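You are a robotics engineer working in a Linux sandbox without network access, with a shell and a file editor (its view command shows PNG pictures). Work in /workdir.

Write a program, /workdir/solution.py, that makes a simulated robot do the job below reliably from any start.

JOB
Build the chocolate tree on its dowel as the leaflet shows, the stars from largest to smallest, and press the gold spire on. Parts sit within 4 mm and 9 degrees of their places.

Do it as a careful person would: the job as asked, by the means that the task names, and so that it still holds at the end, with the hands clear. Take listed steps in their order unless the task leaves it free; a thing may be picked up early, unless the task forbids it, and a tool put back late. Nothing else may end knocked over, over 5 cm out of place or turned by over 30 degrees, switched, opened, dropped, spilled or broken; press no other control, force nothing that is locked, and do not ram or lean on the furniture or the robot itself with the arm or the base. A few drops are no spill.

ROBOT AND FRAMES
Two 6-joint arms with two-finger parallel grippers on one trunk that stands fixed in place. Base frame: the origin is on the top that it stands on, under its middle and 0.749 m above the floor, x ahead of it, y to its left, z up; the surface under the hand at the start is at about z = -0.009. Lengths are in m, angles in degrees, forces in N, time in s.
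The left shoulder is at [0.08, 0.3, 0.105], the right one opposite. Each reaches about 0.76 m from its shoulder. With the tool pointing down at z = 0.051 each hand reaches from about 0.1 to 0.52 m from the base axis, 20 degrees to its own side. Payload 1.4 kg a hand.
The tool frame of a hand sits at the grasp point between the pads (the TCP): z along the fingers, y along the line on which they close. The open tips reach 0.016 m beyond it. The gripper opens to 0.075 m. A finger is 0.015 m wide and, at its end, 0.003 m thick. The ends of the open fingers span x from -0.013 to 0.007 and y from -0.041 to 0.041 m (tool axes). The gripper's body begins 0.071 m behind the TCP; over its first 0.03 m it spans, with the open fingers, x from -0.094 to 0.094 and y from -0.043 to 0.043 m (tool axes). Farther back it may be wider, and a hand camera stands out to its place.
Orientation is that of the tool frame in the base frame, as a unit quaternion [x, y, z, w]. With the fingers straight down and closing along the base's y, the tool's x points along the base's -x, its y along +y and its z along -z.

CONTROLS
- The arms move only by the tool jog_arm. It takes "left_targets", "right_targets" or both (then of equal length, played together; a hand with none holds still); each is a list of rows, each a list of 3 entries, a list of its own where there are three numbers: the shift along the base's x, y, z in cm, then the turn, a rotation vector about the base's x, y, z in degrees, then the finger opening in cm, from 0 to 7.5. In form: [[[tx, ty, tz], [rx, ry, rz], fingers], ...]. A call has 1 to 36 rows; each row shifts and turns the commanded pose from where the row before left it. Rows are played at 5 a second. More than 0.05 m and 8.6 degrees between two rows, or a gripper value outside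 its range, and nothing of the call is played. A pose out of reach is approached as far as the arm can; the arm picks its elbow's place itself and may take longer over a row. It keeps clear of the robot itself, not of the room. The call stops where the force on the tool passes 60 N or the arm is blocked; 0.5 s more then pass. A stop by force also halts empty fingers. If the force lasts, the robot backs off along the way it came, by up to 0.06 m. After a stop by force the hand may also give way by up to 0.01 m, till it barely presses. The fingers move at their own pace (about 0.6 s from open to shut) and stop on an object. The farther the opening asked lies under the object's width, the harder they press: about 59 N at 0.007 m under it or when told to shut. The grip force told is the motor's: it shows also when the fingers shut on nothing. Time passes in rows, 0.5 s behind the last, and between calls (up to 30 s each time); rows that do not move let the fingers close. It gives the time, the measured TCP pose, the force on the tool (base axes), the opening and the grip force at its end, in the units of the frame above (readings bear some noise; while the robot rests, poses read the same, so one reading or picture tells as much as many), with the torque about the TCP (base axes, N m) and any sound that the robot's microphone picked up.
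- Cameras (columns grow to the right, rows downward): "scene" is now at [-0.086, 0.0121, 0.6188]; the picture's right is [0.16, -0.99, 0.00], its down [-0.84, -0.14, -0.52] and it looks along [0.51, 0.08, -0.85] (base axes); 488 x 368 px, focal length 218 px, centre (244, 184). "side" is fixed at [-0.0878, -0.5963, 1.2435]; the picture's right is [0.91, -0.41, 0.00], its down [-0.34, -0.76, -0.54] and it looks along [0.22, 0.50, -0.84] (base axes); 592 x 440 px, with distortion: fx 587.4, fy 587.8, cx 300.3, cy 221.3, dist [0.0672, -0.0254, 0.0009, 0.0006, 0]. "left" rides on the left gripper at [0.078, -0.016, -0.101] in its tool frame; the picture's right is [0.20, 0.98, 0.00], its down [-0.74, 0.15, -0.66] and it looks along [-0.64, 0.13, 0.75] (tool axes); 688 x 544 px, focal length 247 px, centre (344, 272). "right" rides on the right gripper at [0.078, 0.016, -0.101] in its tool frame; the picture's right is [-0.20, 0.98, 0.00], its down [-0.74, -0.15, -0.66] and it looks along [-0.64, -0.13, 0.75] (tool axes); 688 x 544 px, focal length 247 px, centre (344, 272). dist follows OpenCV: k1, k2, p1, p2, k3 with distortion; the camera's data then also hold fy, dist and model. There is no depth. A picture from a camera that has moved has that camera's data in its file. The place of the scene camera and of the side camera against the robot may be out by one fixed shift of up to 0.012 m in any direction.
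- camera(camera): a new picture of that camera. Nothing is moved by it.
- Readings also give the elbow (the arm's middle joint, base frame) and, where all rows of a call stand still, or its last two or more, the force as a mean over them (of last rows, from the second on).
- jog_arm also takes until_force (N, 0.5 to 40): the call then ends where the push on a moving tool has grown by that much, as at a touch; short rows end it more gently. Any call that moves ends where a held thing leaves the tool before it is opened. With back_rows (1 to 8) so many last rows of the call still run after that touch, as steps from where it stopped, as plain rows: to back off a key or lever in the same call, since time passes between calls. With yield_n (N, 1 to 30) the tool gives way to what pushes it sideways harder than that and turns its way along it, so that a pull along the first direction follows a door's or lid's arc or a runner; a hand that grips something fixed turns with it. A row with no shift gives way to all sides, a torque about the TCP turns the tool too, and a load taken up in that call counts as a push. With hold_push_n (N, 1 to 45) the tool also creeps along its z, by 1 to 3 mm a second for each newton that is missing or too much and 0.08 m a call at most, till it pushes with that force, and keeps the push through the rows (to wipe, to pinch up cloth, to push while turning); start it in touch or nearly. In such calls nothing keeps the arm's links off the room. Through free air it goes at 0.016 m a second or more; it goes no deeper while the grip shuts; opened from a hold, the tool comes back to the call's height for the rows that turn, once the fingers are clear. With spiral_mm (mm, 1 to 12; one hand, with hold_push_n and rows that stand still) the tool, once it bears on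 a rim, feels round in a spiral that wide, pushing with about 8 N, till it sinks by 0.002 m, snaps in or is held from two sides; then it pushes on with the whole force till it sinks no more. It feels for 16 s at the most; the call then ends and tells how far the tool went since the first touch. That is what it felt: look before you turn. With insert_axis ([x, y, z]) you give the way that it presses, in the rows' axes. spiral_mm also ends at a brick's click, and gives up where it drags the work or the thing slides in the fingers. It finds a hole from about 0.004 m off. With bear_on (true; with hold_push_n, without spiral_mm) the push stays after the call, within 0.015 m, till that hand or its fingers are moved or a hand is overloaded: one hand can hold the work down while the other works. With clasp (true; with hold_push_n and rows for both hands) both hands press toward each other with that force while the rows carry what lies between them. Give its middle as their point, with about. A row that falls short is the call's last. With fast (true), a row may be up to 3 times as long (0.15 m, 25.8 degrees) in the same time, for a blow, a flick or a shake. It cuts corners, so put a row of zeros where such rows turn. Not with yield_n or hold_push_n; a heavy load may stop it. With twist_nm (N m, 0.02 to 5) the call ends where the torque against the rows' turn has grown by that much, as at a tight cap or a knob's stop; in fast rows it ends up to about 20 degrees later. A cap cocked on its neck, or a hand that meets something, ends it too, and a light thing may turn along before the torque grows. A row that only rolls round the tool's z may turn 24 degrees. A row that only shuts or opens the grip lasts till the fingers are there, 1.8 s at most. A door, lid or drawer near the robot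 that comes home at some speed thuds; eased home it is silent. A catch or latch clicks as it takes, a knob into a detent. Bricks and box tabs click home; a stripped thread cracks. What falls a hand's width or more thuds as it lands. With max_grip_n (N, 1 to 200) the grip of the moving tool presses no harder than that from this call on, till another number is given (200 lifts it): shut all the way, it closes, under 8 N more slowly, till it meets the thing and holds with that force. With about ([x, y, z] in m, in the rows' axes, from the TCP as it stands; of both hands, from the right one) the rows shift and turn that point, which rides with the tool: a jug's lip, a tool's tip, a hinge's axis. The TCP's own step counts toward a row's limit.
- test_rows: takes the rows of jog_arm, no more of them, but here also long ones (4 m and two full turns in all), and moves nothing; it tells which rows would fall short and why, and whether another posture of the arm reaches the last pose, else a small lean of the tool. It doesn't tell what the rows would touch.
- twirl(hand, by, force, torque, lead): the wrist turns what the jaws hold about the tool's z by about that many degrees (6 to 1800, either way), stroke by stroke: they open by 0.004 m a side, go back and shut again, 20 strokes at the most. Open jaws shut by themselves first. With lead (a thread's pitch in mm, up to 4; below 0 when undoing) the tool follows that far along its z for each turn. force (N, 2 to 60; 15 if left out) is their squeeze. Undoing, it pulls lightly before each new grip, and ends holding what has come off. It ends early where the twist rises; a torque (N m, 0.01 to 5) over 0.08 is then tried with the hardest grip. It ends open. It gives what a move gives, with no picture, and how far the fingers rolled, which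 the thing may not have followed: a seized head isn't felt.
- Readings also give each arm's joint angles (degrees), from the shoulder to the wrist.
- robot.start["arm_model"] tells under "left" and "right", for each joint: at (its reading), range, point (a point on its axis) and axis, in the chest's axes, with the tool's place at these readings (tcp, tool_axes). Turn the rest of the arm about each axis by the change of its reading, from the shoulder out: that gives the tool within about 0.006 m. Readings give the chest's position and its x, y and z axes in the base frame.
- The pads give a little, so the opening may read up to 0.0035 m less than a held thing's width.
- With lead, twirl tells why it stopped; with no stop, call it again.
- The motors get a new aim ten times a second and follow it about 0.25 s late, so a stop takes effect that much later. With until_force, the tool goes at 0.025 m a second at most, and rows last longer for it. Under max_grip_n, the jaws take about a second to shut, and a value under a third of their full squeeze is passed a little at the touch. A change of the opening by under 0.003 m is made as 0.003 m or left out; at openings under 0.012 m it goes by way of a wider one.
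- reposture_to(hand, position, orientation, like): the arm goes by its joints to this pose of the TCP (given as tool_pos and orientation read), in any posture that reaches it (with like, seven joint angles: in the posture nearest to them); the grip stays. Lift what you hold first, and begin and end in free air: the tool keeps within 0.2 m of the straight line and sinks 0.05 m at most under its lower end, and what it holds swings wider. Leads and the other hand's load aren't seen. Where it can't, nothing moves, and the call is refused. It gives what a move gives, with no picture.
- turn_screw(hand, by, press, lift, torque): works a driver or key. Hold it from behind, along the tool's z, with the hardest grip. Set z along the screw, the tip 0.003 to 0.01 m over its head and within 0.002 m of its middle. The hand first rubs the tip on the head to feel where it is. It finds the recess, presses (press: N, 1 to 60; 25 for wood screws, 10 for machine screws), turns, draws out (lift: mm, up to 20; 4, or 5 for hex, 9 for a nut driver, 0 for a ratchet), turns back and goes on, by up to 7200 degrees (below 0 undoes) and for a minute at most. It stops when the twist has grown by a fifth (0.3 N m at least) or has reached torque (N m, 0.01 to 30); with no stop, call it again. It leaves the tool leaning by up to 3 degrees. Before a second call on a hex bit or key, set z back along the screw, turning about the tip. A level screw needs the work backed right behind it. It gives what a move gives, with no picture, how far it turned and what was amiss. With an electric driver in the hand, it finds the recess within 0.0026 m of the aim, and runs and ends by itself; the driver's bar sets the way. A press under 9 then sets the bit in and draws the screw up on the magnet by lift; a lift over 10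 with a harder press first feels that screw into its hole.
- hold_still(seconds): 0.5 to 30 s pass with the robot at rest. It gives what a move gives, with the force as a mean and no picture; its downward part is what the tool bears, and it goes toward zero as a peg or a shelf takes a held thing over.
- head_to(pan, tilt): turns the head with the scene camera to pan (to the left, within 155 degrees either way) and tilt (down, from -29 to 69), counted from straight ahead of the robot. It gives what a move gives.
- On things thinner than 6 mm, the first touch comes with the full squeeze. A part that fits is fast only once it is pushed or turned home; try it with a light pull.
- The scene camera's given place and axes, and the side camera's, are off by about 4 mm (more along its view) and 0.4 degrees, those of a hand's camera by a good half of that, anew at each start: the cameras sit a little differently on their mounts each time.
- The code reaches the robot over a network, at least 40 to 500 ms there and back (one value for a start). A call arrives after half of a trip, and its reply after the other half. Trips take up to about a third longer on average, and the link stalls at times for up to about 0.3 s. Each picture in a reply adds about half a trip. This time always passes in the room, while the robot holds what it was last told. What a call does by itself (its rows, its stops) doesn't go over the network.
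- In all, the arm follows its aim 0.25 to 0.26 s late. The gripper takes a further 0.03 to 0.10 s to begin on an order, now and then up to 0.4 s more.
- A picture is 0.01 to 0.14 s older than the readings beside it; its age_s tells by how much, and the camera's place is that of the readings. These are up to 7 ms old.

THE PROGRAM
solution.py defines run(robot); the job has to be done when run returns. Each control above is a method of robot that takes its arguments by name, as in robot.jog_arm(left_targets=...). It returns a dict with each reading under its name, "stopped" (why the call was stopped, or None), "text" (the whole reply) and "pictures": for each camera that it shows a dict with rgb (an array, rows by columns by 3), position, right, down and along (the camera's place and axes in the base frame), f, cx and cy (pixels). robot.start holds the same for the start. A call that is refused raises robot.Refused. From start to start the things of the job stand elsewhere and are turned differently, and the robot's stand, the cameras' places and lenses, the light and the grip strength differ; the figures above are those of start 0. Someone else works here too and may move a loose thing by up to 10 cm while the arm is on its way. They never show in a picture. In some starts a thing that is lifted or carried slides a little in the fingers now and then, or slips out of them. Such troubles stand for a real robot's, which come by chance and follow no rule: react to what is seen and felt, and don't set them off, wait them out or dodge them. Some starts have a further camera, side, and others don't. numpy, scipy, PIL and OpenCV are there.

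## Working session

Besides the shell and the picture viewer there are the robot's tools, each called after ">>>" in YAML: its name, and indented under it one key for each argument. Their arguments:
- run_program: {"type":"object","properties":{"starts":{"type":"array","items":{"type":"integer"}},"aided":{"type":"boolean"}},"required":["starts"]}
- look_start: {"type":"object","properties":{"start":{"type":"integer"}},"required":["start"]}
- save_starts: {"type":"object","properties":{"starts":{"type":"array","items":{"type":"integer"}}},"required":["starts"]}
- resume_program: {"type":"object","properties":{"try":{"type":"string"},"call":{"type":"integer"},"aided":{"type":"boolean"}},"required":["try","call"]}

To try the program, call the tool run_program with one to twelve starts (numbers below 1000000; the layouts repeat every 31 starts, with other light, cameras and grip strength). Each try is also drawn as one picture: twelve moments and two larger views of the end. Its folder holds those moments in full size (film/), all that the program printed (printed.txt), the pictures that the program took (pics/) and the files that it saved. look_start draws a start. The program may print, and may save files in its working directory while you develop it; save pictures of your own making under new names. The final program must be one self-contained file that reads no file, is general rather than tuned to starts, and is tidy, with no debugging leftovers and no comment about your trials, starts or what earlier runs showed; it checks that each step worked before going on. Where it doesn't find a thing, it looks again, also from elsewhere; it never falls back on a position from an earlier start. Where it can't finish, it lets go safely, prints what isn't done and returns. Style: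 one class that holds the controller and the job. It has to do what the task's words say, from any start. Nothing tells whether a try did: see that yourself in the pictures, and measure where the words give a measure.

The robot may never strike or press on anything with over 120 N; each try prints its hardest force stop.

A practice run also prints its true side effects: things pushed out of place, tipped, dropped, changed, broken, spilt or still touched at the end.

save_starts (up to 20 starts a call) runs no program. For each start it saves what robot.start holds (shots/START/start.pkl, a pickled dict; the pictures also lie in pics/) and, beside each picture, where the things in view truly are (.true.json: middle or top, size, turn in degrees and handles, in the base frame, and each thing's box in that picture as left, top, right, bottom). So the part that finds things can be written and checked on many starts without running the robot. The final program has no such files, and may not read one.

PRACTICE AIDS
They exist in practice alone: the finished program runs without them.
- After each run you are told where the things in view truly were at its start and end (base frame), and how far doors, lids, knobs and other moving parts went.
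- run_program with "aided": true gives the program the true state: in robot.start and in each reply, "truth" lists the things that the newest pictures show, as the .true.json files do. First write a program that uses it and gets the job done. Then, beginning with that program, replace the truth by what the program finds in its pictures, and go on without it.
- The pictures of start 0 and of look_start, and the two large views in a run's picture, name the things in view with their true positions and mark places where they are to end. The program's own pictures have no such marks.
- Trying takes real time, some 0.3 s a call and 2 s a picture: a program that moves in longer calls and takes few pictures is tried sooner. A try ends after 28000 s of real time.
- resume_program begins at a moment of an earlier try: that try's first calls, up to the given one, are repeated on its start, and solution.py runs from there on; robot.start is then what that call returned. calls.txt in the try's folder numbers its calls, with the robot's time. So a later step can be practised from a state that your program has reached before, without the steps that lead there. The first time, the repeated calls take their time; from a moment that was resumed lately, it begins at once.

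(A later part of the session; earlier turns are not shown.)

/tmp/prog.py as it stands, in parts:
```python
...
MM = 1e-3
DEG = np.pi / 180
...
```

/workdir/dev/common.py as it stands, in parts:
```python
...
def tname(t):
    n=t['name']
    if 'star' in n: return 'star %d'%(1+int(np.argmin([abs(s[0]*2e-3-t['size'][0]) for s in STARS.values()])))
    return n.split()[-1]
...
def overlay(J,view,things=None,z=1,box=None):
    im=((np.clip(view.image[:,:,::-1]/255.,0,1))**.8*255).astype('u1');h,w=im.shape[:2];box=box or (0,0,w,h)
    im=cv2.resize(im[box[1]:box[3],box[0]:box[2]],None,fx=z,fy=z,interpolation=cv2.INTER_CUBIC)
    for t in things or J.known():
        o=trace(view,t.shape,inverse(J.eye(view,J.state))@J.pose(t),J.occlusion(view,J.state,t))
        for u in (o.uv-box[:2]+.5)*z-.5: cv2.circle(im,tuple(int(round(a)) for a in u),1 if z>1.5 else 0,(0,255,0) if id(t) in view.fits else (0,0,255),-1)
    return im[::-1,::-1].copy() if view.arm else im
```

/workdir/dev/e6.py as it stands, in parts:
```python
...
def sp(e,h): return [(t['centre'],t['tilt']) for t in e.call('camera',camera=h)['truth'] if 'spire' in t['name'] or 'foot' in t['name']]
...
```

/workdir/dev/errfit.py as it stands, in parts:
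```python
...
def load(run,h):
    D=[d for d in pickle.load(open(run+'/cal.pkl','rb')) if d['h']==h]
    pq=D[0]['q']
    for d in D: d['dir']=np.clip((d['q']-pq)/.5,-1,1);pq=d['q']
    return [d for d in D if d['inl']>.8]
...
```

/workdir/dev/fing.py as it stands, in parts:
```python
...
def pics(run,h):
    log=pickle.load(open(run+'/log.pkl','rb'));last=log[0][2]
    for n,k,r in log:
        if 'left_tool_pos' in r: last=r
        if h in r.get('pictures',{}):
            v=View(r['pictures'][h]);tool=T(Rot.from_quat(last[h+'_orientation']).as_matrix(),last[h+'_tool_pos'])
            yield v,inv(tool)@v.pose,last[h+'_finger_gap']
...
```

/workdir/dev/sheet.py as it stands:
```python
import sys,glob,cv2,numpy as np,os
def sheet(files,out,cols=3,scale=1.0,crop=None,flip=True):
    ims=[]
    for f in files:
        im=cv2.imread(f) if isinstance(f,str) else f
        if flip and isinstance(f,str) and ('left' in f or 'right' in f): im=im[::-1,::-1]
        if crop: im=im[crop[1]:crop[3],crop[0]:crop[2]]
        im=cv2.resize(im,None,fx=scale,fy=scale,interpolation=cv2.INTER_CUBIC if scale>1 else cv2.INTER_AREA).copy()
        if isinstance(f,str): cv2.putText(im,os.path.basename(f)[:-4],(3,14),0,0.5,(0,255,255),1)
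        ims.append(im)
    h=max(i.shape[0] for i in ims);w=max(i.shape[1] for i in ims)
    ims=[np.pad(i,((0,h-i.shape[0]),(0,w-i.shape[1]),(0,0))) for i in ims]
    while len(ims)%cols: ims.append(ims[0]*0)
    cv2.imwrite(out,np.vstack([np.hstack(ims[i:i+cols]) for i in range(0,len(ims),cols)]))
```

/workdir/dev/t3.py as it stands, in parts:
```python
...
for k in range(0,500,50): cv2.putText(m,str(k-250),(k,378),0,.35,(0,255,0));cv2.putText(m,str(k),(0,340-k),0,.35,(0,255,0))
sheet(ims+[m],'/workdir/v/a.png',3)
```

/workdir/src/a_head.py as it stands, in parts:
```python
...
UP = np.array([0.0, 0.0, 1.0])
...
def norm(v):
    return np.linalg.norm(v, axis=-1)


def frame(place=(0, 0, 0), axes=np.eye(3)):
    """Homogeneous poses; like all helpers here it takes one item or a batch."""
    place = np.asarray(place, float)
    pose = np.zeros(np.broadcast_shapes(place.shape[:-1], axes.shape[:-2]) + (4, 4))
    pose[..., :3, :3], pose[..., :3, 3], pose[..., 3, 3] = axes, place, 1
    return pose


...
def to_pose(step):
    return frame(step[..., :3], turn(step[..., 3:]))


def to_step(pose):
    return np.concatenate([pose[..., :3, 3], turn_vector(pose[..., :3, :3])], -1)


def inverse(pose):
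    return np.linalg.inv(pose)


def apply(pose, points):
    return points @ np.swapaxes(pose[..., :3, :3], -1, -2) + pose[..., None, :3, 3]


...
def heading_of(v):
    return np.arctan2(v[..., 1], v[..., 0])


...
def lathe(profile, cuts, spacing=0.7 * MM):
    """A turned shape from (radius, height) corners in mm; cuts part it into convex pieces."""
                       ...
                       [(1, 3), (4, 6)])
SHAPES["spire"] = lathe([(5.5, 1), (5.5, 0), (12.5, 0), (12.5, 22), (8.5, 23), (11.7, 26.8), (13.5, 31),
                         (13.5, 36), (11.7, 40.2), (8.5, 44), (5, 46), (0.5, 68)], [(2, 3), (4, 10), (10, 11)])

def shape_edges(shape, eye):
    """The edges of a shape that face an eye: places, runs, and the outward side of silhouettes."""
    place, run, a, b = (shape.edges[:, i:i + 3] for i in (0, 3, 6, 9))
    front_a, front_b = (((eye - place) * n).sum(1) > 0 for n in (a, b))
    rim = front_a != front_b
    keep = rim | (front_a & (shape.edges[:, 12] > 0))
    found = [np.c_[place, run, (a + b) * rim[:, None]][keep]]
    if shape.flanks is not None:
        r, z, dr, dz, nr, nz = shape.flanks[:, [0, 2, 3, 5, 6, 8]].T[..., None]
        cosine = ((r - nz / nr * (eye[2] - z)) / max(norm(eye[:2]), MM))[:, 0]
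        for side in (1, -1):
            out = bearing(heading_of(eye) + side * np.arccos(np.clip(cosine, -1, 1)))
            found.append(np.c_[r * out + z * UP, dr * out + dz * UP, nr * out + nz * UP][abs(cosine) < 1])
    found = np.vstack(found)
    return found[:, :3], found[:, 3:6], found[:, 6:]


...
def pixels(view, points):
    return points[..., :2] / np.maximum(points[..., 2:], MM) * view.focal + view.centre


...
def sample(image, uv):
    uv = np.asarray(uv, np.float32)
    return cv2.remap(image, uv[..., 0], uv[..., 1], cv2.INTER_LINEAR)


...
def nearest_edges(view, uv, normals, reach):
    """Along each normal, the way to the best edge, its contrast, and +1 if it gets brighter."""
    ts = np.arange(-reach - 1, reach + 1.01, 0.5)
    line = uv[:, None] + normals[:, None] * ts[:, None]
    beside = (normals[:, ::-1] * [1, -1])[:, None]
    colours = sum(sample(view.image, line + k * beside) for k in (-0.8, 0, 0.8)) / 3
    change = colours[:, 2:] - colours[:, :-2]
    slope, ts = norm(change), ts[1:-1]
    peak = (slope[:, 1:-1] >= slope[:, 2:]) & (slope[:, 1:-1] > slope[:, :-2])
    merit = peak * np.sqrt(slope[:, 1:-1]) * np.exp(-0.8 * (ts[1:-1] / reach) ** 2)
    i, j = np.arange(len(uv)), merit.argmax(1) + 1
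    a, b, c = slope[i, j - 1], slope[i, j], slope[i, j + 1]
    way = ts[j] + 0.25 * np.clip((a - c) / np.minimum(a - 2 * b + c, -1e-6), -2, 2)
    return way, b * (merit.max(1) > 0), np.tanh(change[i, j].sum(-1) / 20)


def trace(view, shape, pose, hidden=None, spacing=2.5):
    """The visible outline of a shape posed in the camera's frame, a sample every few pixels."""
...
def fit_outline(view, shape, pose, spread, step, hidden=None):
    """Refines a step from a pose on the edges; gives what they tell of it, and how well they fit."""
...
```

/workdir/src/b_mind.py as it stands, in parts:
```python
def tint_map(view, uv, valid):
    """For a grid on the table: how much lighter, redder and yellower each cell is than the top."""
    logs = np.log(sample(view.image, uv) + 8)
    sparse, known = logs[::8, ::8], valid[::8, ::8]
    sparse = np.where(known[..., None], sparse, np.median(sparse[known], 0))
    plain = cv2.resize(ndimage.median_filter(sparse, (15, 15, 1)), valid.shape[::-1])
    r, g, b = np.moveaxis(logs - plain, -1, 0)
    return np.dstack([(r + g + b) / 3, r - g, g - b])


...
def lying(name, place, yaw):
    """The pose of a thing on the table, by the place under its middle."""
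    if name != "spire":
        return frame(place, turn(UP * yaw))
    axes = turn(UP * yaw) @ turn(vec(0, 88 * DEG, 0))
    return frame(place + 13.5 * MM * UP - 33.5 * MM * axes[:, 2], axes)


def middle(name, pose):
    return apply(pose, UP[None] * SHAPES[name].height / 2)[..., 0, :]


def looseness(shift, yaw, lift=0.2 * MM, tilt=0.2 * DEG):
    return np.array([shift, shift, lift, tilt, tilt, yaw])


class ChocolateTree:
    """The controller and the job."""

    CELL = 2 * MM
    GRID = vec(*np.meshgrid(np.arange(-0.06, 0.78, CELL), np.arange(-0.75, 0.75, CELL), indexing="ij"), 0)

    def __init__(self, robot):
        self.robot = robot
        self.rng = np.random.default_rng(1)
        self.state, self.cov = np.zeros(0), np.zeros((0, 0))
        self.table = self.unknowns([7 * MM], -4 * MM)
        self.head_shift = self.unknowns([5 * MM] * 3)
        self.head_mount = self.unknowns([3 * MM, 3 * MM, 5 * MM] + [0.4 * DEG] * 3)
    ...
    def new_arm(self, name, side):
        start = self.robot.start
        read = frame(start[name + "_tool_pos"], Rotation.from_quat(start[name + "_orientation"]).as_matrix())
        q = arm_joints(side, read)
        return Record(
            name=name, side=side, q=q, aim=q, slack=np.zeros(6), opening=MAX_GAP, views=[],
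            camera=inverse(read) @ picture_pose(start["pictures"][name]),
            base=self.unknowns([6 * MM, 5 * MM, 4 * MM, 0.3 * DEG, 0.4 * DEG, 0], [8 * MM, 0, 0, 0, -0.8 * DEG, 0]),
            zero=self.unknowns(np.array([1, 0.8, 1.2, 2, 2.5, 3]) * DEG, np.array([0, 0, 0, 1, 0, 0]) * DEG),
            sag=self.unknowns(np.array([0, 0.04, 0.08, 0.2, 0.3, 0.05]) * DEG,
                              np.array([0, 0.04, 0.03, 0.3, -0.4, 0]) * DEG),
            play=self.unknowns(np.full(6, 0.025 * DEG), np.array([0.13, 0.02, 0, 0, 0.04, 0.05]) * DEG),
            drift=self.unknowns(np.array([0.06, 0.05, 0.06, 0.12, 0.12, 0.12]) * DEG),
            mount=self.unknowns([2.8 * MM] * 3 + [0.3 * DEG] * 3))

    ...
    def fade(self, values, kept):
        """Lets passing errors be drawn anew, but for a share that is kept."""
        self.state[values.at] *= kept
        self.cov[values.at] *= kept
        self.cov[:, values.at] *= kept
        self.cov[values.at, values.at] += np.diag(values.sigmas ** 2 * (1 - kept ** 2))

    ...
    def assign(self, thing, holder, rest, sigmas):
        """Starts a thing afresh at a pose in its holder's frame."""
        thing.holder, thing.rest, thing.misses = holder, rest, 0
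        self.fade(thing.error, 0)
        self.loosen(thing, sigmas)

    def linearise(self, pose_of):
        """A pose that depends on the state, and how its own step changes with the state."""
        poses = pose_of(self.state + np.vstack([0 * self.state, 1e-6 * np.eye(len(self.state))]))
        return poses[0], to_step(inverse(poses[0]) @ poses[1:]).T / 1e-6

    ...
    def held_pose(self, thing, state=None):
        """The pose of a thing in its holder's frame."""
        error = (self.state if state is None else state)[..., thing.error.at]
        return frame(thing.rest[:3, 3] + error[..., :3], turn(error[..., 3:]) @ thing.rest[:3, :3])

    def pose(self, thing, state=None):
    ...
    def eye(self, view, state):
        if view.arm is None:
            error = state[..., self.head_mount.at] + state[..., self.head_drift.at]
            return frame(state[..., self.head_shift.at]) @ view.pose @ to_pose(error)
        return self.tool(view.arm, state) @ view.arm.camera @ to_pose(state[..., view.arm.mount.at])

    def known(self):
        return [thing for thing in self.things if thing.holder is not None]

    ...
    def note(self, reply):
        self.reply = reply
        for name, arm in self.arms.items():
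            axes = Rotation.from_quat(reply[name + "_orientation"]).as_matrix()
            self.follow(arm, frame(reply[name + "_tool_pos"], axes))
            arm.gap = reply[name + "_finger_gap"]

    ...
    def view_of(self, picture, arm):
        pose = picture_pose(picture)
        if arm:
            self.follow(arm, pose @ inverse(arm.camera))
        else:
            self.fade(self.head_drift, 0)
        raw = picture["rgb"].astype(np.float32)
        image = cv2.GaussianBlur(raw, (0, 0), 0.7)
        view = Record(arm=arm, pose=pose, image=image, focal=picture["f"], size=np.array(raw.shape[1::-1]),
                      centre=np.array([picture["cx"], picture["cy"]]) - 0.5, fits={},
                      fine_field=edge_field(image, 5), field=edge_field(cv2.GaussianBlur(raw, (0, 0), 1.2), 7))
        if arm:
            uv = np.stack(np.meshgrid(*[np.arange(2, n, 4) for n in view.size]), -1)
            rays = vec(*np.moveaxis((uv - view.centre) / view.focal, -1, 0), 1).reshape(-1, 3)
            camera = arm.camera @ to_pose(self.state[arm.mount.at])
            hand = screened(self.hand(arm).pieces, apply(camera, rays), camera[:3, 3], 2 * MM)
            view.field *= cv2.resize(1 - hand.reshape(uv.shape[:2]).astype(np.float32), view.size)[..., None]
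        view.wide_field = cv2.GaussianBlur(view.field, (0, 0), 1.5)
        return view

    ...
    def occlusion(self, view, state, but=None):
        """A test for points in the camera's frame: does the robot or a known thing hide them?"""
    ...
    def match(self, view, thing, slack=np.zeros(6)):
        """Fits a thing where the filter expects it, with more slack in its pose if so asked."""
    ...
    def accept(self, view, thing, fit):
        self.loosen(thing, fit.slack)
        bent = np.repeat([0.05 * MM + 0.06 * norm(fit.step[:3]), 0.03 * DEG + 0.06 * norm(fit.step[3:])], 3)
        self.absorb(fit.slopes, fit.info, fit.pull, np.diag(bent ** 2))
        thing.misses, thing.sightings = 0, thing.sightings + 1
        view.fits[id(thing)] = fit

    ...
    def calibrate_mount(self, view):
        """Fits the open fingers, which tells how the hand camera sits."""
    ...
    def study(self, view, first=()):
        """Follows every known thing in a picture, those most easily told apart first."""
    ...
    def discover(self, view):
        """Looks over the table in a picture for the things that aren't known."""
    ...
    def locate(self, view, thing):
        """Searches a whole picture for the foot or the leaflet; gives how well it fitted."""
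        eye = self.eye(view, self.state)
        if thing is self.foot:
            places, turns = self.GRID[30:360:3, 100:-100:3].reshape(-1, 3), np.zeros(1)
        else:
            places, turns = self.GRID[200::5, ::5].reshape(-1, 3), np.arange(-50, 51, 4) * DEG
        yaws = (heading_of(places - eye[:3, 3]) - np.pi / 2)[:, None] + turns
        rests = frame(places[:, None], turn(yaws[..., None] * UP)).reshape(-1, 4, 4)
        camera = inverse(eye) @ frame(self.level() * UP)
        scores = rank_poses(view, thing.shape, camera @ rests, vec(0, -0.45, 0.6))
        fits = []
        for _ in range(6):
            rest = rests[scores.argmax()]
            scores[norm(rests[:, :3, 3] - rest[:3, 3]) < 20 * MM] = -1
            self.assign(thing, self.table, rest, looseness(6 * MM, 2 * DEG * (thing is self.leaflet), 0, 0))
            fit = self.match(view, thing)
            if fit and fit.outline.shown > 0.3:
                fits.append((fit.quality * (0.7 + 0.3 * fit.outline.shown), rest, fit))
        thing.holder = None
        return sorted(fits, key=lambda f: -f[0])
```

```bash
cd /workdir && python - <<'E'
s=open('src/b_mind.py').read()
s=s.replace('''        """Searches a whole picture for the foot or the leaflet; gives how well it fitted."""''','''        """Searches a whole picture for the foot or the leaflet; tells whether it was found."""''')
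s=s.replace('''                fits.append((fit.quality * (0.7 + 0.3 * fit.outline.shown), rest, fit))
        thing.holder = None
        return sorted(fits, key=lambda f: -f[0])
''','''                fits.append((fit.quality * (0.7 + 0.3 * fit.outline.shown), rest, fit))
        merit, rest, fit = max(fits, key=lambda f: f[0], default=(0, None, None))
        if merit < (0.62 if thing is self.foot else 0.55):
            thing.holder = None
            return False
        thing.rest = rest
        self.accept(view, thing, fit)
        return True

    def sureness(self, view):
        """The uncertainty of a camera's direction."""
        slopes = self.linearise(lambda x: self.eye(view, x))[1][3:]
        return np.sqrt(np.trace(slopes @ self.cov @ slopes.T))
''')
open('src/b_mind.py','w').write(s)
E
cat >> dev/common.py <<'E'
def errors(J,tr):
    o=[]
    for th in J.known():
        if th.holder is not J.table or th is J.leaflet: continue
        M=J.pose(th);c=middle(th.name,M);C=[t for t in tr if tname(t)==th.name];t=min(C,key=lambda t:norm(c-t['centre']))
        o.append((th.name,(c-t['centre'])*1e3))
    return o
E
cat > dev/t5.py <<'E'
from common import *
run=sys.argv[1];log=pickle.load(open(f'/workdir/runs/{run}/log.pkl','rb'));start=log[0][2];tr=start['truth']
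J=ChocolateTree(Record(start=start));v=J.view_of(start['pictures']['scene'],None);print(J.locate(v,J.foot),J.locate(v,J.leaflet));ims=[];cnt={}
otrack=J.match;rec=[]
def m(view,th,slack=np.zeros(6)):
    f=otrack(view,th,slack)
    if f: rec.append('%s%s %.2f/%.0f'%(th.name.replace('star ','s')[:2],'*'*int(slack.any()),f.quality,f.surprise))
    return f
J.match=m
for i,(name,k,r) in enumerate(log):
    if 'left_tool_pos' in r: J.note(r)
    for h,pic in r.get('pictures',{}).items():
        if h not in J.arms: continue
        t0=time.time();arm=J.arms[h];v=J.view_of(pic,arm);cnt[h]=cnt.get(h,0)+1;rec.clear()
        if cnt[h]<=3: f=J.calibrate_mount(v);rec.append('fing %.2f %s'%(f.quality,J.state[arm.mount.at][:3]*1e3))
        J.study(v);s=J.sureness(v)/DEG;t1=time.time();n=len(J.known());rec.append('|')
        if s<1.5 and n<15:
            for f in J.discover(v):
                if f[0]>.3:
                    c=middle(f[1],f[2]);t=min(tr,key=lambda t:norm((c-t['centre'])[:2]));ok=tname(t)==f[1] and norm((c-t['centre'])[:2])<.03
                    rec.append('<%s %.2f %s>'%(f[1],f[0],'' if ok else 'WRONG '+(tname(t) if norm((c-t['centre'])[:2])<.03 else str(c[:2]))))
        if cnt[h]<13 or n<15 and len(J.known())!=n: print(i,h[0],'%.1f+%.1fs'%(t1-t0,time.time()-t1),'sig %.1f'%s,'known',len(J.known()),*rec)
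        ims.append(overlay(J,v))
E=errors(J,tr);print(*[f'{n} {e.round(1)}' for n,e in E],sep='; ')
for a in J.arms.values(): print(a.name,'base',J.state[a.base.at]*[1e3,1e3,1e3,1/DEG,1/DEG,0],'zero',J.state[a.zero.at]/DEG,'mount',J.state[a.mount.at][:3]*1e3)
sheet(ims[:12],'/workdir/v/a.png',4,.65)
E
python dev/t5.py 007_start8
```

```text
True True
0 r 0.1+0.0s sig 2.1 known 2 fing 0.96 [-0.591 -0.258 -2.118] fo 0.95/2 |
0 l 0.1+0.0s sig 4.8 known 2 fing 0.98 [ 1.596 -1.483  2.772] |
4 l 0.1+0.0s sig 4.8 known 2 fing 0.99 [ 1.646 -1.494  2.835] |
6 l 0.1+0.5s sig 1.4 known 3 fing 0.95 [ 1.776 -1.527  2.894] fo 0.93/4 | ri 0.91/0 <ring 0.83 >
8 l 0.1+1.4s sig 0.7 known 6 fo 0.88/2 ri 0.91/0 | ri 0.92/0 ri 0.89/0 s2 0.85/2 <star 2 0.76 > <spire 0.30 WRONG [0.546 0.28 ]> <spire 0.33 WRONG [0.559 0.097]> <spire 0.35 WRONG [0.559 0.097]> <spire 0.38 WRONG [0.556 0.035]> <ring 0.86 > <spire 0.48 WRONG [ 0.314 -0.324]> <ring 0.83 >
10 l 0.1+1.0s sig 0.5 known 6 s2 0.88/2 fo 0.98/1 ri 0.88/1 ri 0.91/0 ri 0.91/0 | <spire 0.30 WRONG [0.544 0.273]>
12 l 0.1+0.8s sig 0.5 known 9 s2 0.88/2 fo 0.94/3 ri 0.93/0 | s6 0.87/1 s1 0.80/0 ri 0.77/0 <star 1 0.78 > <star 6 0.81 > <spire 0.44 WRONG ring> <spire 0.35 WRONG [ 0.772 -0.185]> <ring 0.72 > <ring 0.32 WRONG [-0.067 -0.181]>
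14 l 0.1+0.8s sig 0.3 known 10 s2 0.92/1 ri 0.84/3 fo 0.98/1 ri 0.91/1 | s5 0.83/1 <star 5 0.77 > <spire 0.40 WRONG [0.565 0.17 ]>
16 l 0.1+1.2s sig 0.3 known 13 s2 0.87/0 s5 0.85/0 s6 0.90/1 fo 0.94/1 ri 0.92/0 ri 0.88/0 | tr 0.97/0 s4 0.88/0 ri 0.87/0 <star 4 0.81 > <spire 0.35 WRONG [0.557 0.37 ]> <trunk 0.91 > <spire 0.35 WRONG [0.542 0.202]> <spire 0.32 WRONG [0.542 0.298]> <spire 0.37 WRONG [0.571 0.232]> <ring 0.79 > <ring 0.79 >
18 l 0.2+0.9s sig 0.3 known 13 s2 0.86/1 s4 0.88/0 tr 0.98/0 s5 0.86/0 ri 0.86/0 s6 0.85/0 fo 0.94/0 ri 0.90/0 ri 0.83/0 | <spire 0.30 WRONG [0.538 0.363]> <spire 0.30 WRONG [0.537 0.269]> <spire 0.33 WRONG [0.543 0.231]> <spire 0.33 WRONG [0.558 0.163]> <spire 0.33 WRONG [0.539 0.013]>
20 l 0.2+0.4s sig 0.3 known 13 s4 0.90/1 s2 0.90/1 s6 0.93/1 fo 0.95/2 s1 0.82/0 ri 0.85/1 ri 0.77/0 | <spire 0.47 >
22 l 0.1+0.3s sig 0.3 known 14 s5 0.90/1 ri 0.85/0 | s3 0.84/1 <star 3 0.72 >
24 l 0.2+0.3s sig 0.3 known 14 tr 0.53/0 tr* 0.53/0 s2 0.89/1 s4 0.89/5 s1 0.73/0 ri 0.93/0 fo 0.87/0 |
50 l 0.2+0.9s sig 0.3 known 15 s2 0.88/0 s4 0.91/0 tr 0.91/0 s6 0.88/1 s5 0.90/1 ri 1.00/0 fo 0.96/0 s1 0.81/0 ri 0.90/0 ri 0.92/0 ri 0.82/0 | sp 0.66/0 <spire 0.34 WRONG [0.539 0.288]> <spire 0.37 WRONG [0.563 0.232]> <spire 0.57 > <spire 0.32 WRONG [0.532 0.065]> <spire 0.30 WRONG [0.558 0.097]> <spire 0.30 WRONG [0.536 0.184]> <spire 0.41 WRONG [0.556 0.097]> <spire 0.37 WRONG [0.556 0.037]>
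97 r 0.2+0.0s sig 0.3 known 15 fing 0.95 [-0.629 -0.099 -2.207] s1 0.87/12 fo 0.88/2 s2 0.87/4 sp 0.35/13 sp* 0.51/0 ri 0.86/5 s5 0.86/0 |
100 r 0.2+0.0s sig 0.3 known 15 fing 0.93 [-0.81   0.102 -2.371] s2 0.85/2 s3 0.84/0 s5 0.87/0 tr 0.90/0 ri 0.86/0 ri 0.91/0 |
102 r 0.2+0.0s sig 0.3 known 15 fo 0.91/4 s4 0.89/7 s2 0.82/0 ri 0.96/1 s5 0.73/0 tr 0.98/0 ri 0.80/0 ri 0.87/0 ri 0.70/0 |
104 r 0.2+0.0s sig 0.3 known 15 fo 0.89/11 s4 0.87/3 s2 0.82/0 ri 0.97/0 s5 0.69/0 tr 0.98/0 ri 0.72/0 ri 0.89/0 ri 0.75/0 |
106 r 0.2+0.0s sig 0.3 known 15 s4 0.84/0 fo 0.89/6 s6 0.91/0 s2 0.82/0 ri 0.84/0 s3 0.79/0 s5 0.71/0 tr 0.98/0 ri 0.59/0 ri 0.68/0 |
108 r 0.2+0.0s sig 0.3 known 15 s4 0.84/1 s2 0.76/1 fo 0.89/3 ri 0.90/1 s3 0.86/0 tr 0.98/0 s5 0.79/0 ri 0.74/0 |
110 r 0.2+0.0s sig 0.3 known 15 fo 0.92/1 s2 0.86/2 s4 0.89/2 ri 0.90/1 s6 0.93/0 s3 0.78/0 ri 0.85/0 ri 0.96/0 |
112 r 0.2+0.0s sig 0.3 known 15 fo 0.97/1 s2 0.89/1 s4 0.90/3 ri 0.87/1 s3 0.82/0 ri 0.83/0 ri 0.91/0 |
115 r 0.2+0.0s sig 0.3 known 15 s4 0.87/1 s6 0.84/1 s1 0.90/1 s2 0.75/0 fo 0.91/0 sp 0.48/6 sp* 0.60/0 ri 0.79/1 s3 0.77/1 ri 0.81/0 tr 0.97/0 s5 0.75/0 ri 0.78/0 ri 0.86/0 |
117 r 0.2+0.0s sig 0.3 known 15 s4 0.85/6 s2 0.87/5 ri 0.80/1 s6 0.87/4 s3 0.61/0 s3* 0.62/0 tr 0.95/0 s5 0.69/0 ri 0.84/0 ri 0.70/0 |
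119 r 0.2+0.0s sig 0.3 known 15 s4 0.87/2 fo 0.75/1 s2 0.84/1 s6 0.88/2 ri 0.92/1 s3 0.80/0 tr 0.96/0 ri 0.86/0 |
170 r 0.1+0.6s sig 0.3 known 15 s1 0.87/2 fo 0.89/0 s2 0.90/2 ri 0.85/0 | sp 0.69/0 <spire 0.55 >
foot [9.9 0.1 0.8]; trunk [7.7 0.5 0.5]; star 1 [10.9 -1.6  0.2]; ring [8.8 0.1 0.3]; star 2 [9.3 0.9 0.3]; ring [8.8 1.8 0.5]; star 3 [7.6 3.  0.7]; ring [8.2 2.7 0.8]; star 4 [ 8.1 -0.3  0.3]; ring [ 8.9 -1.7  0.7]; star 5 [9.  2.7 0.6]; ring [8.7 2.  0.5]; star 6 [ 8.3 -0.3  0.3]; spire [ 6.7 -0.1  1.3]
left base [12.641 -3.57   1.942 -0.361 -1.13   0.   ] zero [ 0.969  0.683 -0.284  0.518  3.537 -2.221] mount [ 1.796 -1.356  3.136]
right base [20.338 -0.61  -2.277  0.376 -1.087  0.   ] zero [-0.078  0.545 -0.12   2.723 -0.624 -2.125] mount [-0.679 -0.036 -1.922]
```

```bash
cd /workdir && cat >> dev/t5.py <<'E'
pickle.dump((J.state,J.cov,[(t.holder is not None,t.rest,t.sightings) for t in J.things]),open(f'/workdir/dev/{run}.state','wb'))
E
python dev/t5.py 007_start8 >/dev/null; cat >> dev/common.py <<'E'
def restored(start,run='007_start8'):
    J=ChocolateTree(Record(start=start));J.state,J.cov,L=pickle.load(open(f'/workdir/dev/{run}.state','rb'))
    for t,(k,r,s) in zip(J.things,L): t.holder=J.table if k else None;t.rest=r;t.sightings=s
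    for a in J.arms.values(): J.fade(a.drift,0)
    return J
def zoom(J,v,th,size=420,pad=10,at=None,r=None):
    C=inverse(J.eye(v,J.state))@J.pose(th);uv=trace(v,th.shape,C).uv
    c=(uv.min(0)+uv.max(0))/2 if at is None else pixels(v,apply(C,np.array([at],float)))[0];r=r or (uv.max(0)-uv.min(0)).max()/2+pad
    z=size/2/r*(-1 if v.arm else 1);A=np.array([[z,0,size/2-z*c[0]],[0,z,size/2-z*c[1]]])
    im=cv2.warpAffine(((np.clip(v.image[:,:,::-1]/255.,0,1))**.8*255).astype('u1'),A,(size,size),flags=cv2.INTER_CUBIC)
    o=trace(v,th.shape,C,J.occlusion(v,J.state,th),1.5)
    for p,w in zip(o.uv@A[:,:2].T+A[:,2],o.outward): cv2.circle(im,tuple(int(round(a)) for a in p),1,((0,255,0) if w else (255,200,0)) if id(th) in v.fits else (0,0,255),-1)
    return im
E
cat > dev/t6.py <<'E'
from common import *
ims=[]
for run,n in (('008_start8',5),('010_start8',2)):
    log=pickle.load(open(f'/workdir/runs/{run}/log.pkl','rb'));J=restored(log[0][2]);sp=J.parts[-1];c=0
    J.assign(sp,J.table,sp.rest,looseness(4*MM,6*DEG,MM,2*DEG))
    for name,k,r in log[1:]:
        if 'left_tool_pos' in r: J.note(r)
        for h,pic in r.get('pictures',{}).items():
            c+=1
            if c>n: continue
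            v=J.view_of(pic,J.arms[h]);J.study(v);f=J.match(v,sp);print(f.quality,to_step(J.held_pose(sp)));ims.append(zoom(J,v,sp))
sheet(ims,'/workdir/v/a.png',4)
E
python dev/t6.py
```

```text
0.4708514574802332 [ 0.247 -0.293  0.012  0.047  1.535 -0.049]
0.6587743996405917 [ 0.249 -0.292  0.01   0.03   1.516 -0.032]
0.5859999137403037 [ 0.249 -0.294  0.011  0.032  1.515 -0.031]
0.6448490037700992 [ 0.249 -0.294  0.011  0.031  1.516 -0.031]
0.49440477979376346 [ 0.249 -0.294  0.011  0.031  1.516 -0.031]
0.5417448215796852 [ 0.247 -0.293  0.012  0.047  1.535 -0.049]
0.6830012225285345 [ 0.25  -0.295  0.01   0.029  1.533 -0.031]
```

View /workdir/v/a.png

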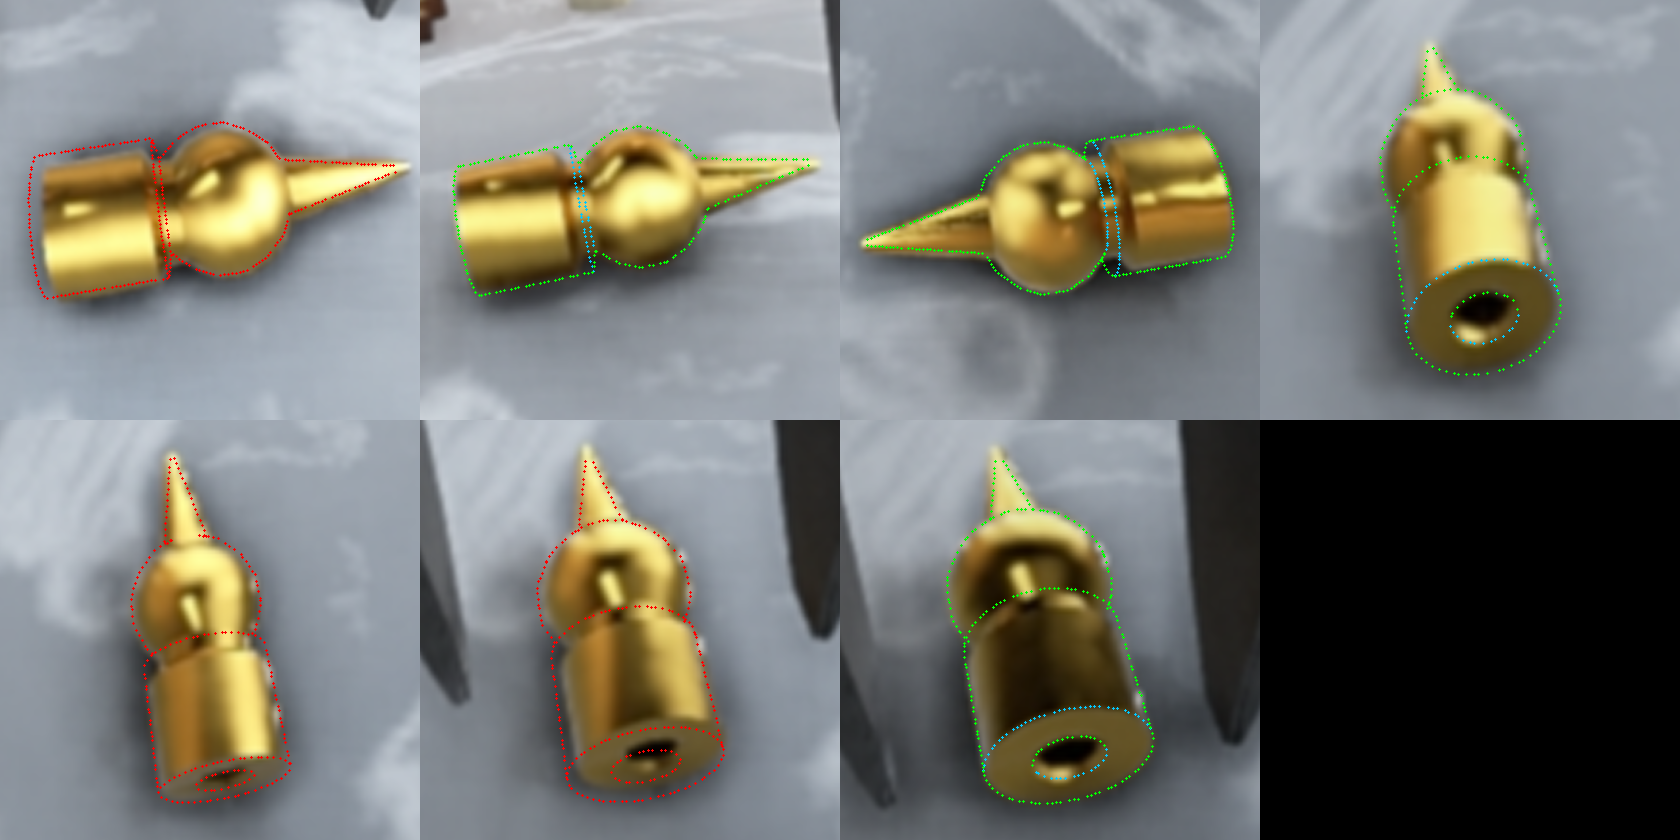

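```bash
cd /workdir && cat > dev/t7.py <<'E'
from common import *
from scipy.optimize import minimize
def spire(p):
    rs,ls,rn,rb,cb,rc,rt,rh=p;a0=-np.arccos(rn/rb);a1=np.arccos(rc/rb)
    ball=[(rb*np.cos(a),cb+rb*np.sin(a)) for a in np.linspace(a0,a1,7)]
    return lathe([(rh,1),(rh,0),(rs,0),(rs,ls),(rn,ls+.5)]+ball+[(rt,68),(.1,68)],[(2,3),(5,11),(11,12)]),ball
D=[]
for run,n in (('008_start8',5),('010_start8',2)):
    log=pickle.load(open(f'/workdir/runs/{run}/log.pkl','rb'));J=restored(log[0][2]);sp=J.parts[-1];c=0
    for name,k,r in log[1:]:
        if 'left_tool_pos' in r: J.note(r)
        for h,pic in r.get('pictures',{}).items():
            c+=1
            if c>n: continue
            J.assign(sp,J.table,sp.rest,looseness(4*MM,6*DEG,MM,2*DEG))
            v=J.view_of(pic,J.arms[h]);J.study(v);f=J.match(v,sp);D.append((v,inverse(J.eye(v,J.state))@J.pose(sp)@to_pose(f.step)))
S=np.diag([.003]*3+[.04]*3)**2
def cost(p,show=0):
    sh=spire(p)[0];F=[fit_outline(v,sh,C,S,np.zeros(6)) for v,C in D]
    if show: print([round(f.quality,2) for f in F])
    return np.mean([np.average(np.minimum(abs(f.miss),1),weights=f.outline.weight) for f in F])
p=np.array([12,20,8,13,33,5.5,.9,5.2]);cost(p,1);c0=cost(p)
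for st in(.5,.5,.25,.25):
    for i in range(8):
        for s in(st,-st):
            q=p.copy();q[i]+=s;c=cost(q)
            if c<c0: p,c0=q,c;break
    print(p,c0)
cost(p,1);print(np.round(spire(p)[1],1).tolist())
ims=[]
log=pickle.load(open(f'/workdir/runs/010_start8/log.pkl','rb'));J=restored(log[0][2]);c=0
for name,k,r in log[1:]:
    if 'left_tool_pos' in r: J.note(r)
    for h,pic in r.get('pictures',{}).items():
        c+=1
        if c<6:
            v=J.view_of(pic,J.arms[h]);J.study(v)
            if c==5: ims.append(zoom(J,v,J.foot,at=(0,0,.2),r=25))
log=pickle.load(open(f'/workdir/runs/009_start8/log.pkl','rb'));J=restored(log[0][2]);c=0
for name,k,r in log[1:]:
    if 'left_tool_pos' in r: J.note(r)
    for h,pic in r.get('pictures',{}).items():
        c+=1
        if c in(1,5,6):
            v=J.view_of(pic,J.arms[h]);J.study(v)
            if c>1: ims+=[zoom(J,v,J.foot,at=(0,.06,.02),r=50),zoom(J,v,J.foot,at=(0,0,.03),r=50)]
log=pickle.load(open(f'/workdir/runs/007_start8/log.pkl','rb'));J=restored(log[0][2]);B=[]
for name,k,r in log[1:]:
    if 'left_tool_pos' in r: J.note(r)
    for h,pic in r.get('pictures',{}).items():
        if h=='right':
            v=J.view_of(pic,J.arms[h]);J.study(v);f=v.fits.get(id(J.foot))
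            if f and f.outline.shown>.8: B.append((len(f.outline.uv),zoom(J,v,J.foot,at=(0,0,.02),r=.085*247/norm(J.eye(v,J.state)[:3,3]-J.pose(J.foot)[:3,3]))))
B.sort(key=lambda b:-b[0]);sheet(ims+[b[1] for b in B[:3]],'/workdir/v/a.png',4)
E
python dev/t7.py
```

```text
[np.float64(0.59), np.float64(0.71), np.float64(0.69), np.float64(0.47), np.float64(0.59), np.float64(0.59), np.float64(0.66)]
[11.5 20.   8.  13.  33.   5.5  0.9  5.2] 0.4880330841101946
[11.5 20.   8.  13.  33.   5.5  0.9  5.2] 0.4880330841101946
[11.5  20.    8.   13.   32.75  5.75  0.9   5.2 ] 0.4841680861633397
[11.5  20.25  8.   13.   32.75  5.75  0.9   5.2 ] 0.48190922648339846
[np.float64(0.58), np.float64(0.79), np.float64(0.65), np.float64(0.47), np.float64(0.61), np.float64(0.59), np.float64(0.69)]
[[8.0, 22.5], [10.9, 25.7], [12.6, 29.7], [12.9, 34.1], [11.8, 38.3], [9.3, 41.9], [5.8, 44.4]]
```

View /workdir/v/a.png

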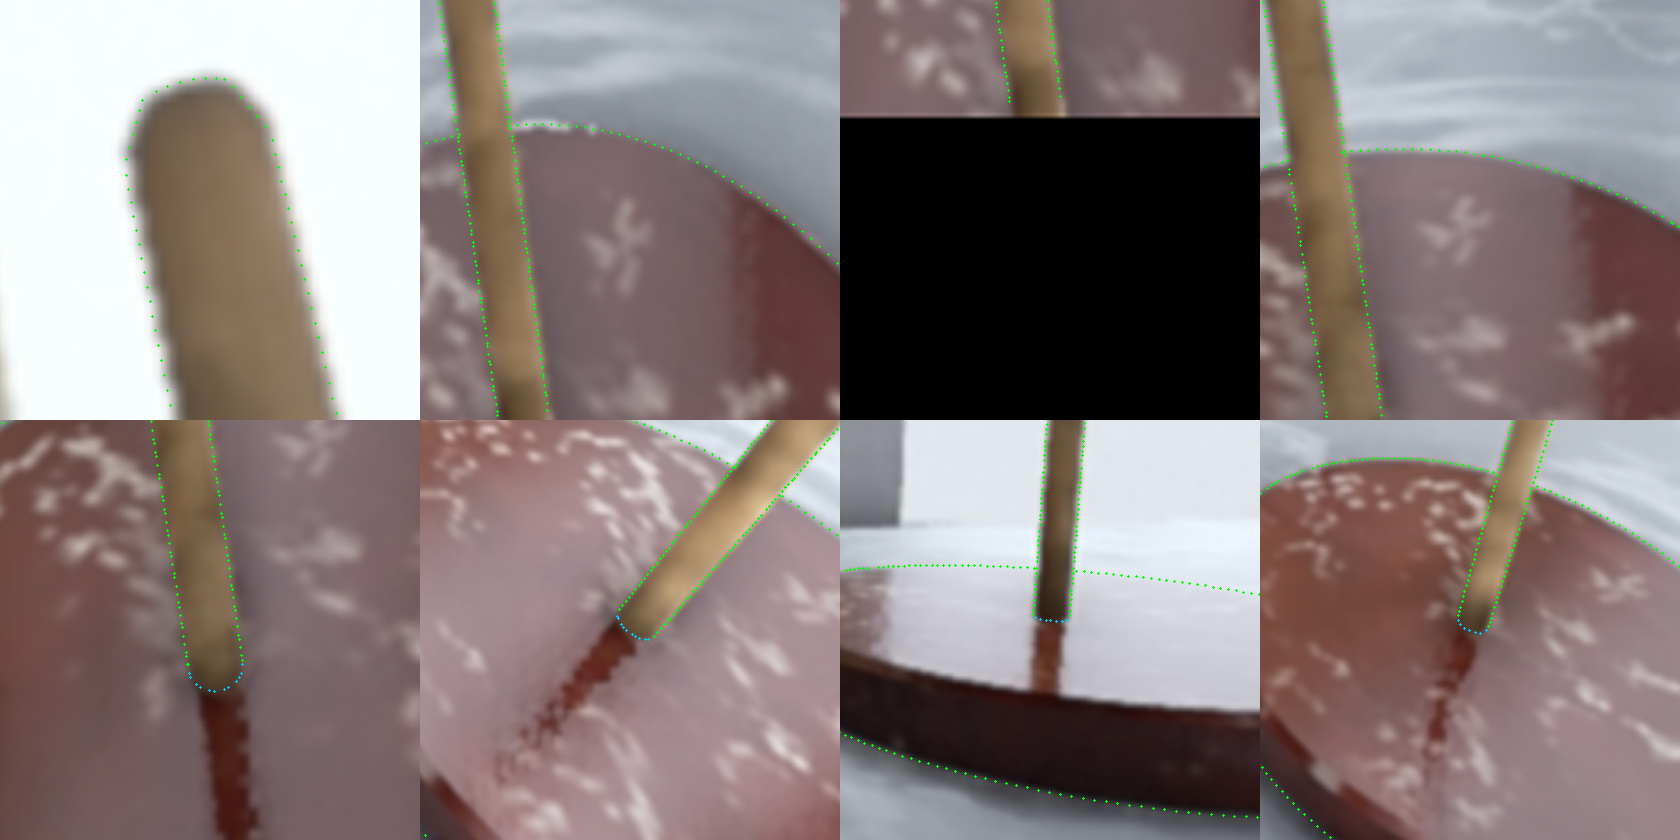

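```bash
cd /workdir && python - <<'E'
s=open('src/a_head.py').read()
a=s.index('SHAPES["spire"]');b=s.index('def shape_edges')
s=s[:a]+'''SHAPES["spire"] = lathe([(5.2, 1), (5.2, 0), (11.7, 0), (11.7, 20.2), (8, 20.7), (8, 22.5), (10.9, 25.7),
                         (12.7, 29.7), (13, 34.1), (11.8, 38.3), (9.3, 41.9), (5.8, 44.4), (0.9, 68), (0.1, 68)],
                        [(2, 3), (5, 11), (11, 12)])


'''+s[b:]
s=s.replace("np.tanh(change[i, j].sum(-1) / 20)","np.tanh(change[i, j, :3].sum(-1) / 60)")
open('src/a_head.py','w').write(s)
s=open('src/b_mind.py').read()
s=s.replace('''        raw = picture["rgb"].astype(np.float32)
''','''        raw = picture["rgb"].astype(np.float32)
        raw = np.dstack([raw, self.K * np.log((raw[..., 0] + self.C) / (raw[..., 2] + self.C))])
''').replace("    CELL = 2 * MM\n","    K, C = 0, 20\n    CELL = 2 * MM\n").replace("np.log(sample(view.image, uv) + 8)","np.log(sample(view.image, uv)[..., :3] + 8)").replace("frame(place + 13.5 * MM * UP - 33.5 * MM * axes[:, 2], axes)","frame(place + 13 * MM * UP - 34 * MM * axes[:, 2], axes)")
open('src/b_mind.py','w').write(s)
s=open('dev/common.py').read().replace("image[:,:,::-1]","image[:,:,2::-1]");open('dev/common.py','w').write(s)
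E
cat > dev/t8.py <<'E'
from common import *
logs={r:pickle.load(open(f'/workdir/runs/{r}/log.pkl','rb')) for r in('007_start8','008_start8')}
for K,C in((0,20),(80,20),(160,20),(160,40),(300,40)):
  ChocolateTree.K,ChocolateTree.C=K,C;Q={};B=[]
  for run,log in logs.items():
    J=restored(log[0][2]);sp=J.parts[-1];J.assign(sp,J.table,lying('spire',middle('spire',J.pose(sp))*[1,1,0],heading_of(J.pose(sp)[:3,2])),looseness(4*MM,6*DEG,MM,2*DEG));c=0
    for name,k,r in log[1:]:
        if 'left_tool_pos' in r: J.note(r)
        for h,pic in r.get('pictures',{}).items():
            c+=1
            if (run<'008' and c%3) or (run>'008' and c>5): continue
            v=J.view_of(pic,J.arms[h]);J.study(v)
            for t in J.known():
                f=v.fits.get(id(t)) or (t is sp and J.match(v,t))
                if f and len(f.outline.uv)>20:
                    o=trace(v,t.shape,inverse(J.eye(v,J.state))@J.pose(t),J.occlusion(v,J.state,t));w,g,b=nearest_edges(v,o.uv,o.normals,1.5)
                    Q.setdefault(t.name[:4],[]).append((f.quality,np.median(abs(w)),np.median((w*o.outward)[o.weight==1])))
                    if t is not sp: B.append(np.c_[w,b,o.outward][(o.weight==1)&(g>8)])
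  print(K,C,*[f'{k} {len(q)} {np.mean(q,0).round(2)}' for k,q in Q.items()])
  B=np.vstack(B);print('   bias by brightness',[(round(np.median((B[:,0]*np.sign(B[:,1]))[m]),2),int(m.sum())) for lo,hi in((0,.3),(.3,.6),(.6,.8),(.8,.95),(.95,1.1)) for m in[(abs(B[:,1])>=lo)&(abs(B[:,1])<hi)]],np.linalg.lstsq(B[:,1:],B[:,0].clip(-1,1))[0])
E
python dev/t8.py 2>&1 | sed 's/np.float64//g'
```

```text
0 20 foot 29 [ 0.91  0.35 -0.26] star 125 [ 0.83  0.32 -0.24] ring 73 [0.86 0.22 0.12] spir 19 [ 0.62  0.49 -0.19] trun 20 [ 0.91  0.25 -0.19]
   bias by brightness [((0.01), 774), ((-0.09), 1963), ((-0.19), 2934), ((-0.23), 4682), ((-0.27), 4465)] [-0.199 -0.103]
80 20 foot 29 [ 0.91  0.36 -0.26] star 125 [ 0.84  0.32 -0.25] ring 73 [0.87 0.21 0.12] spir 19 [ 0.63  0.55 -0.19] trun 20 [ 0.91  0.26 -0.21]
   bias by brightness [((-0.05), 866), ((-0.13), 1952), ((-0.21), 2941), ((-0.25), 4672), ((-0.27), 4468)] [-0.207 -0.113]
160 20 foot 29 [ 0.91  0.38 -0.28] star 125 [ 0.85  0.34 -0.29] ring 74 [0.88 0.2  0.11] spir 19 [ 0.65  0.61 -0.23] trun 20 [ 0.91  0.28 -0.22]
   bias by brightness [((-0.08), 999), ((-0.2), 1917), ((-0.25), 2922), ((-0.27), 4678), ((-0.29), 4460)] [-0.227 -0.131]
160 40 foot 29 [ 0.91  0.37 -0.27] star 125 [ 0.85  0.33 -0.27] ring 74 [0.87 0.21 0.12] spir 19 [ 0.62  0.6  -0.22] trun 20 [ 0.91  0.26 -0.2 ]
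   bias by brightness [((-0.06), 946), ((-0.16), 1937), ((-0.23), 2920), ((-0.26), 4687), ((-0.28), 4471)] [-0.216 -0.12 ]
300 40 foot 29 [ 0.91  0.39 -0.3 ] star 125 [ 0.85  0.36 -0.31] ring 74 [0.89 0.19 0.12] spir 19 [ 0.68  0.52 -0.31] trun 20 [ 0.91  0.29 -0.24]
   bias by brightness [((-0.11), 1116), ((-0.25), 1908), ((-0.28), 2883), ((-0.31), 4665), ((-0.31), 4444)] [-0.251 -0.136]
```

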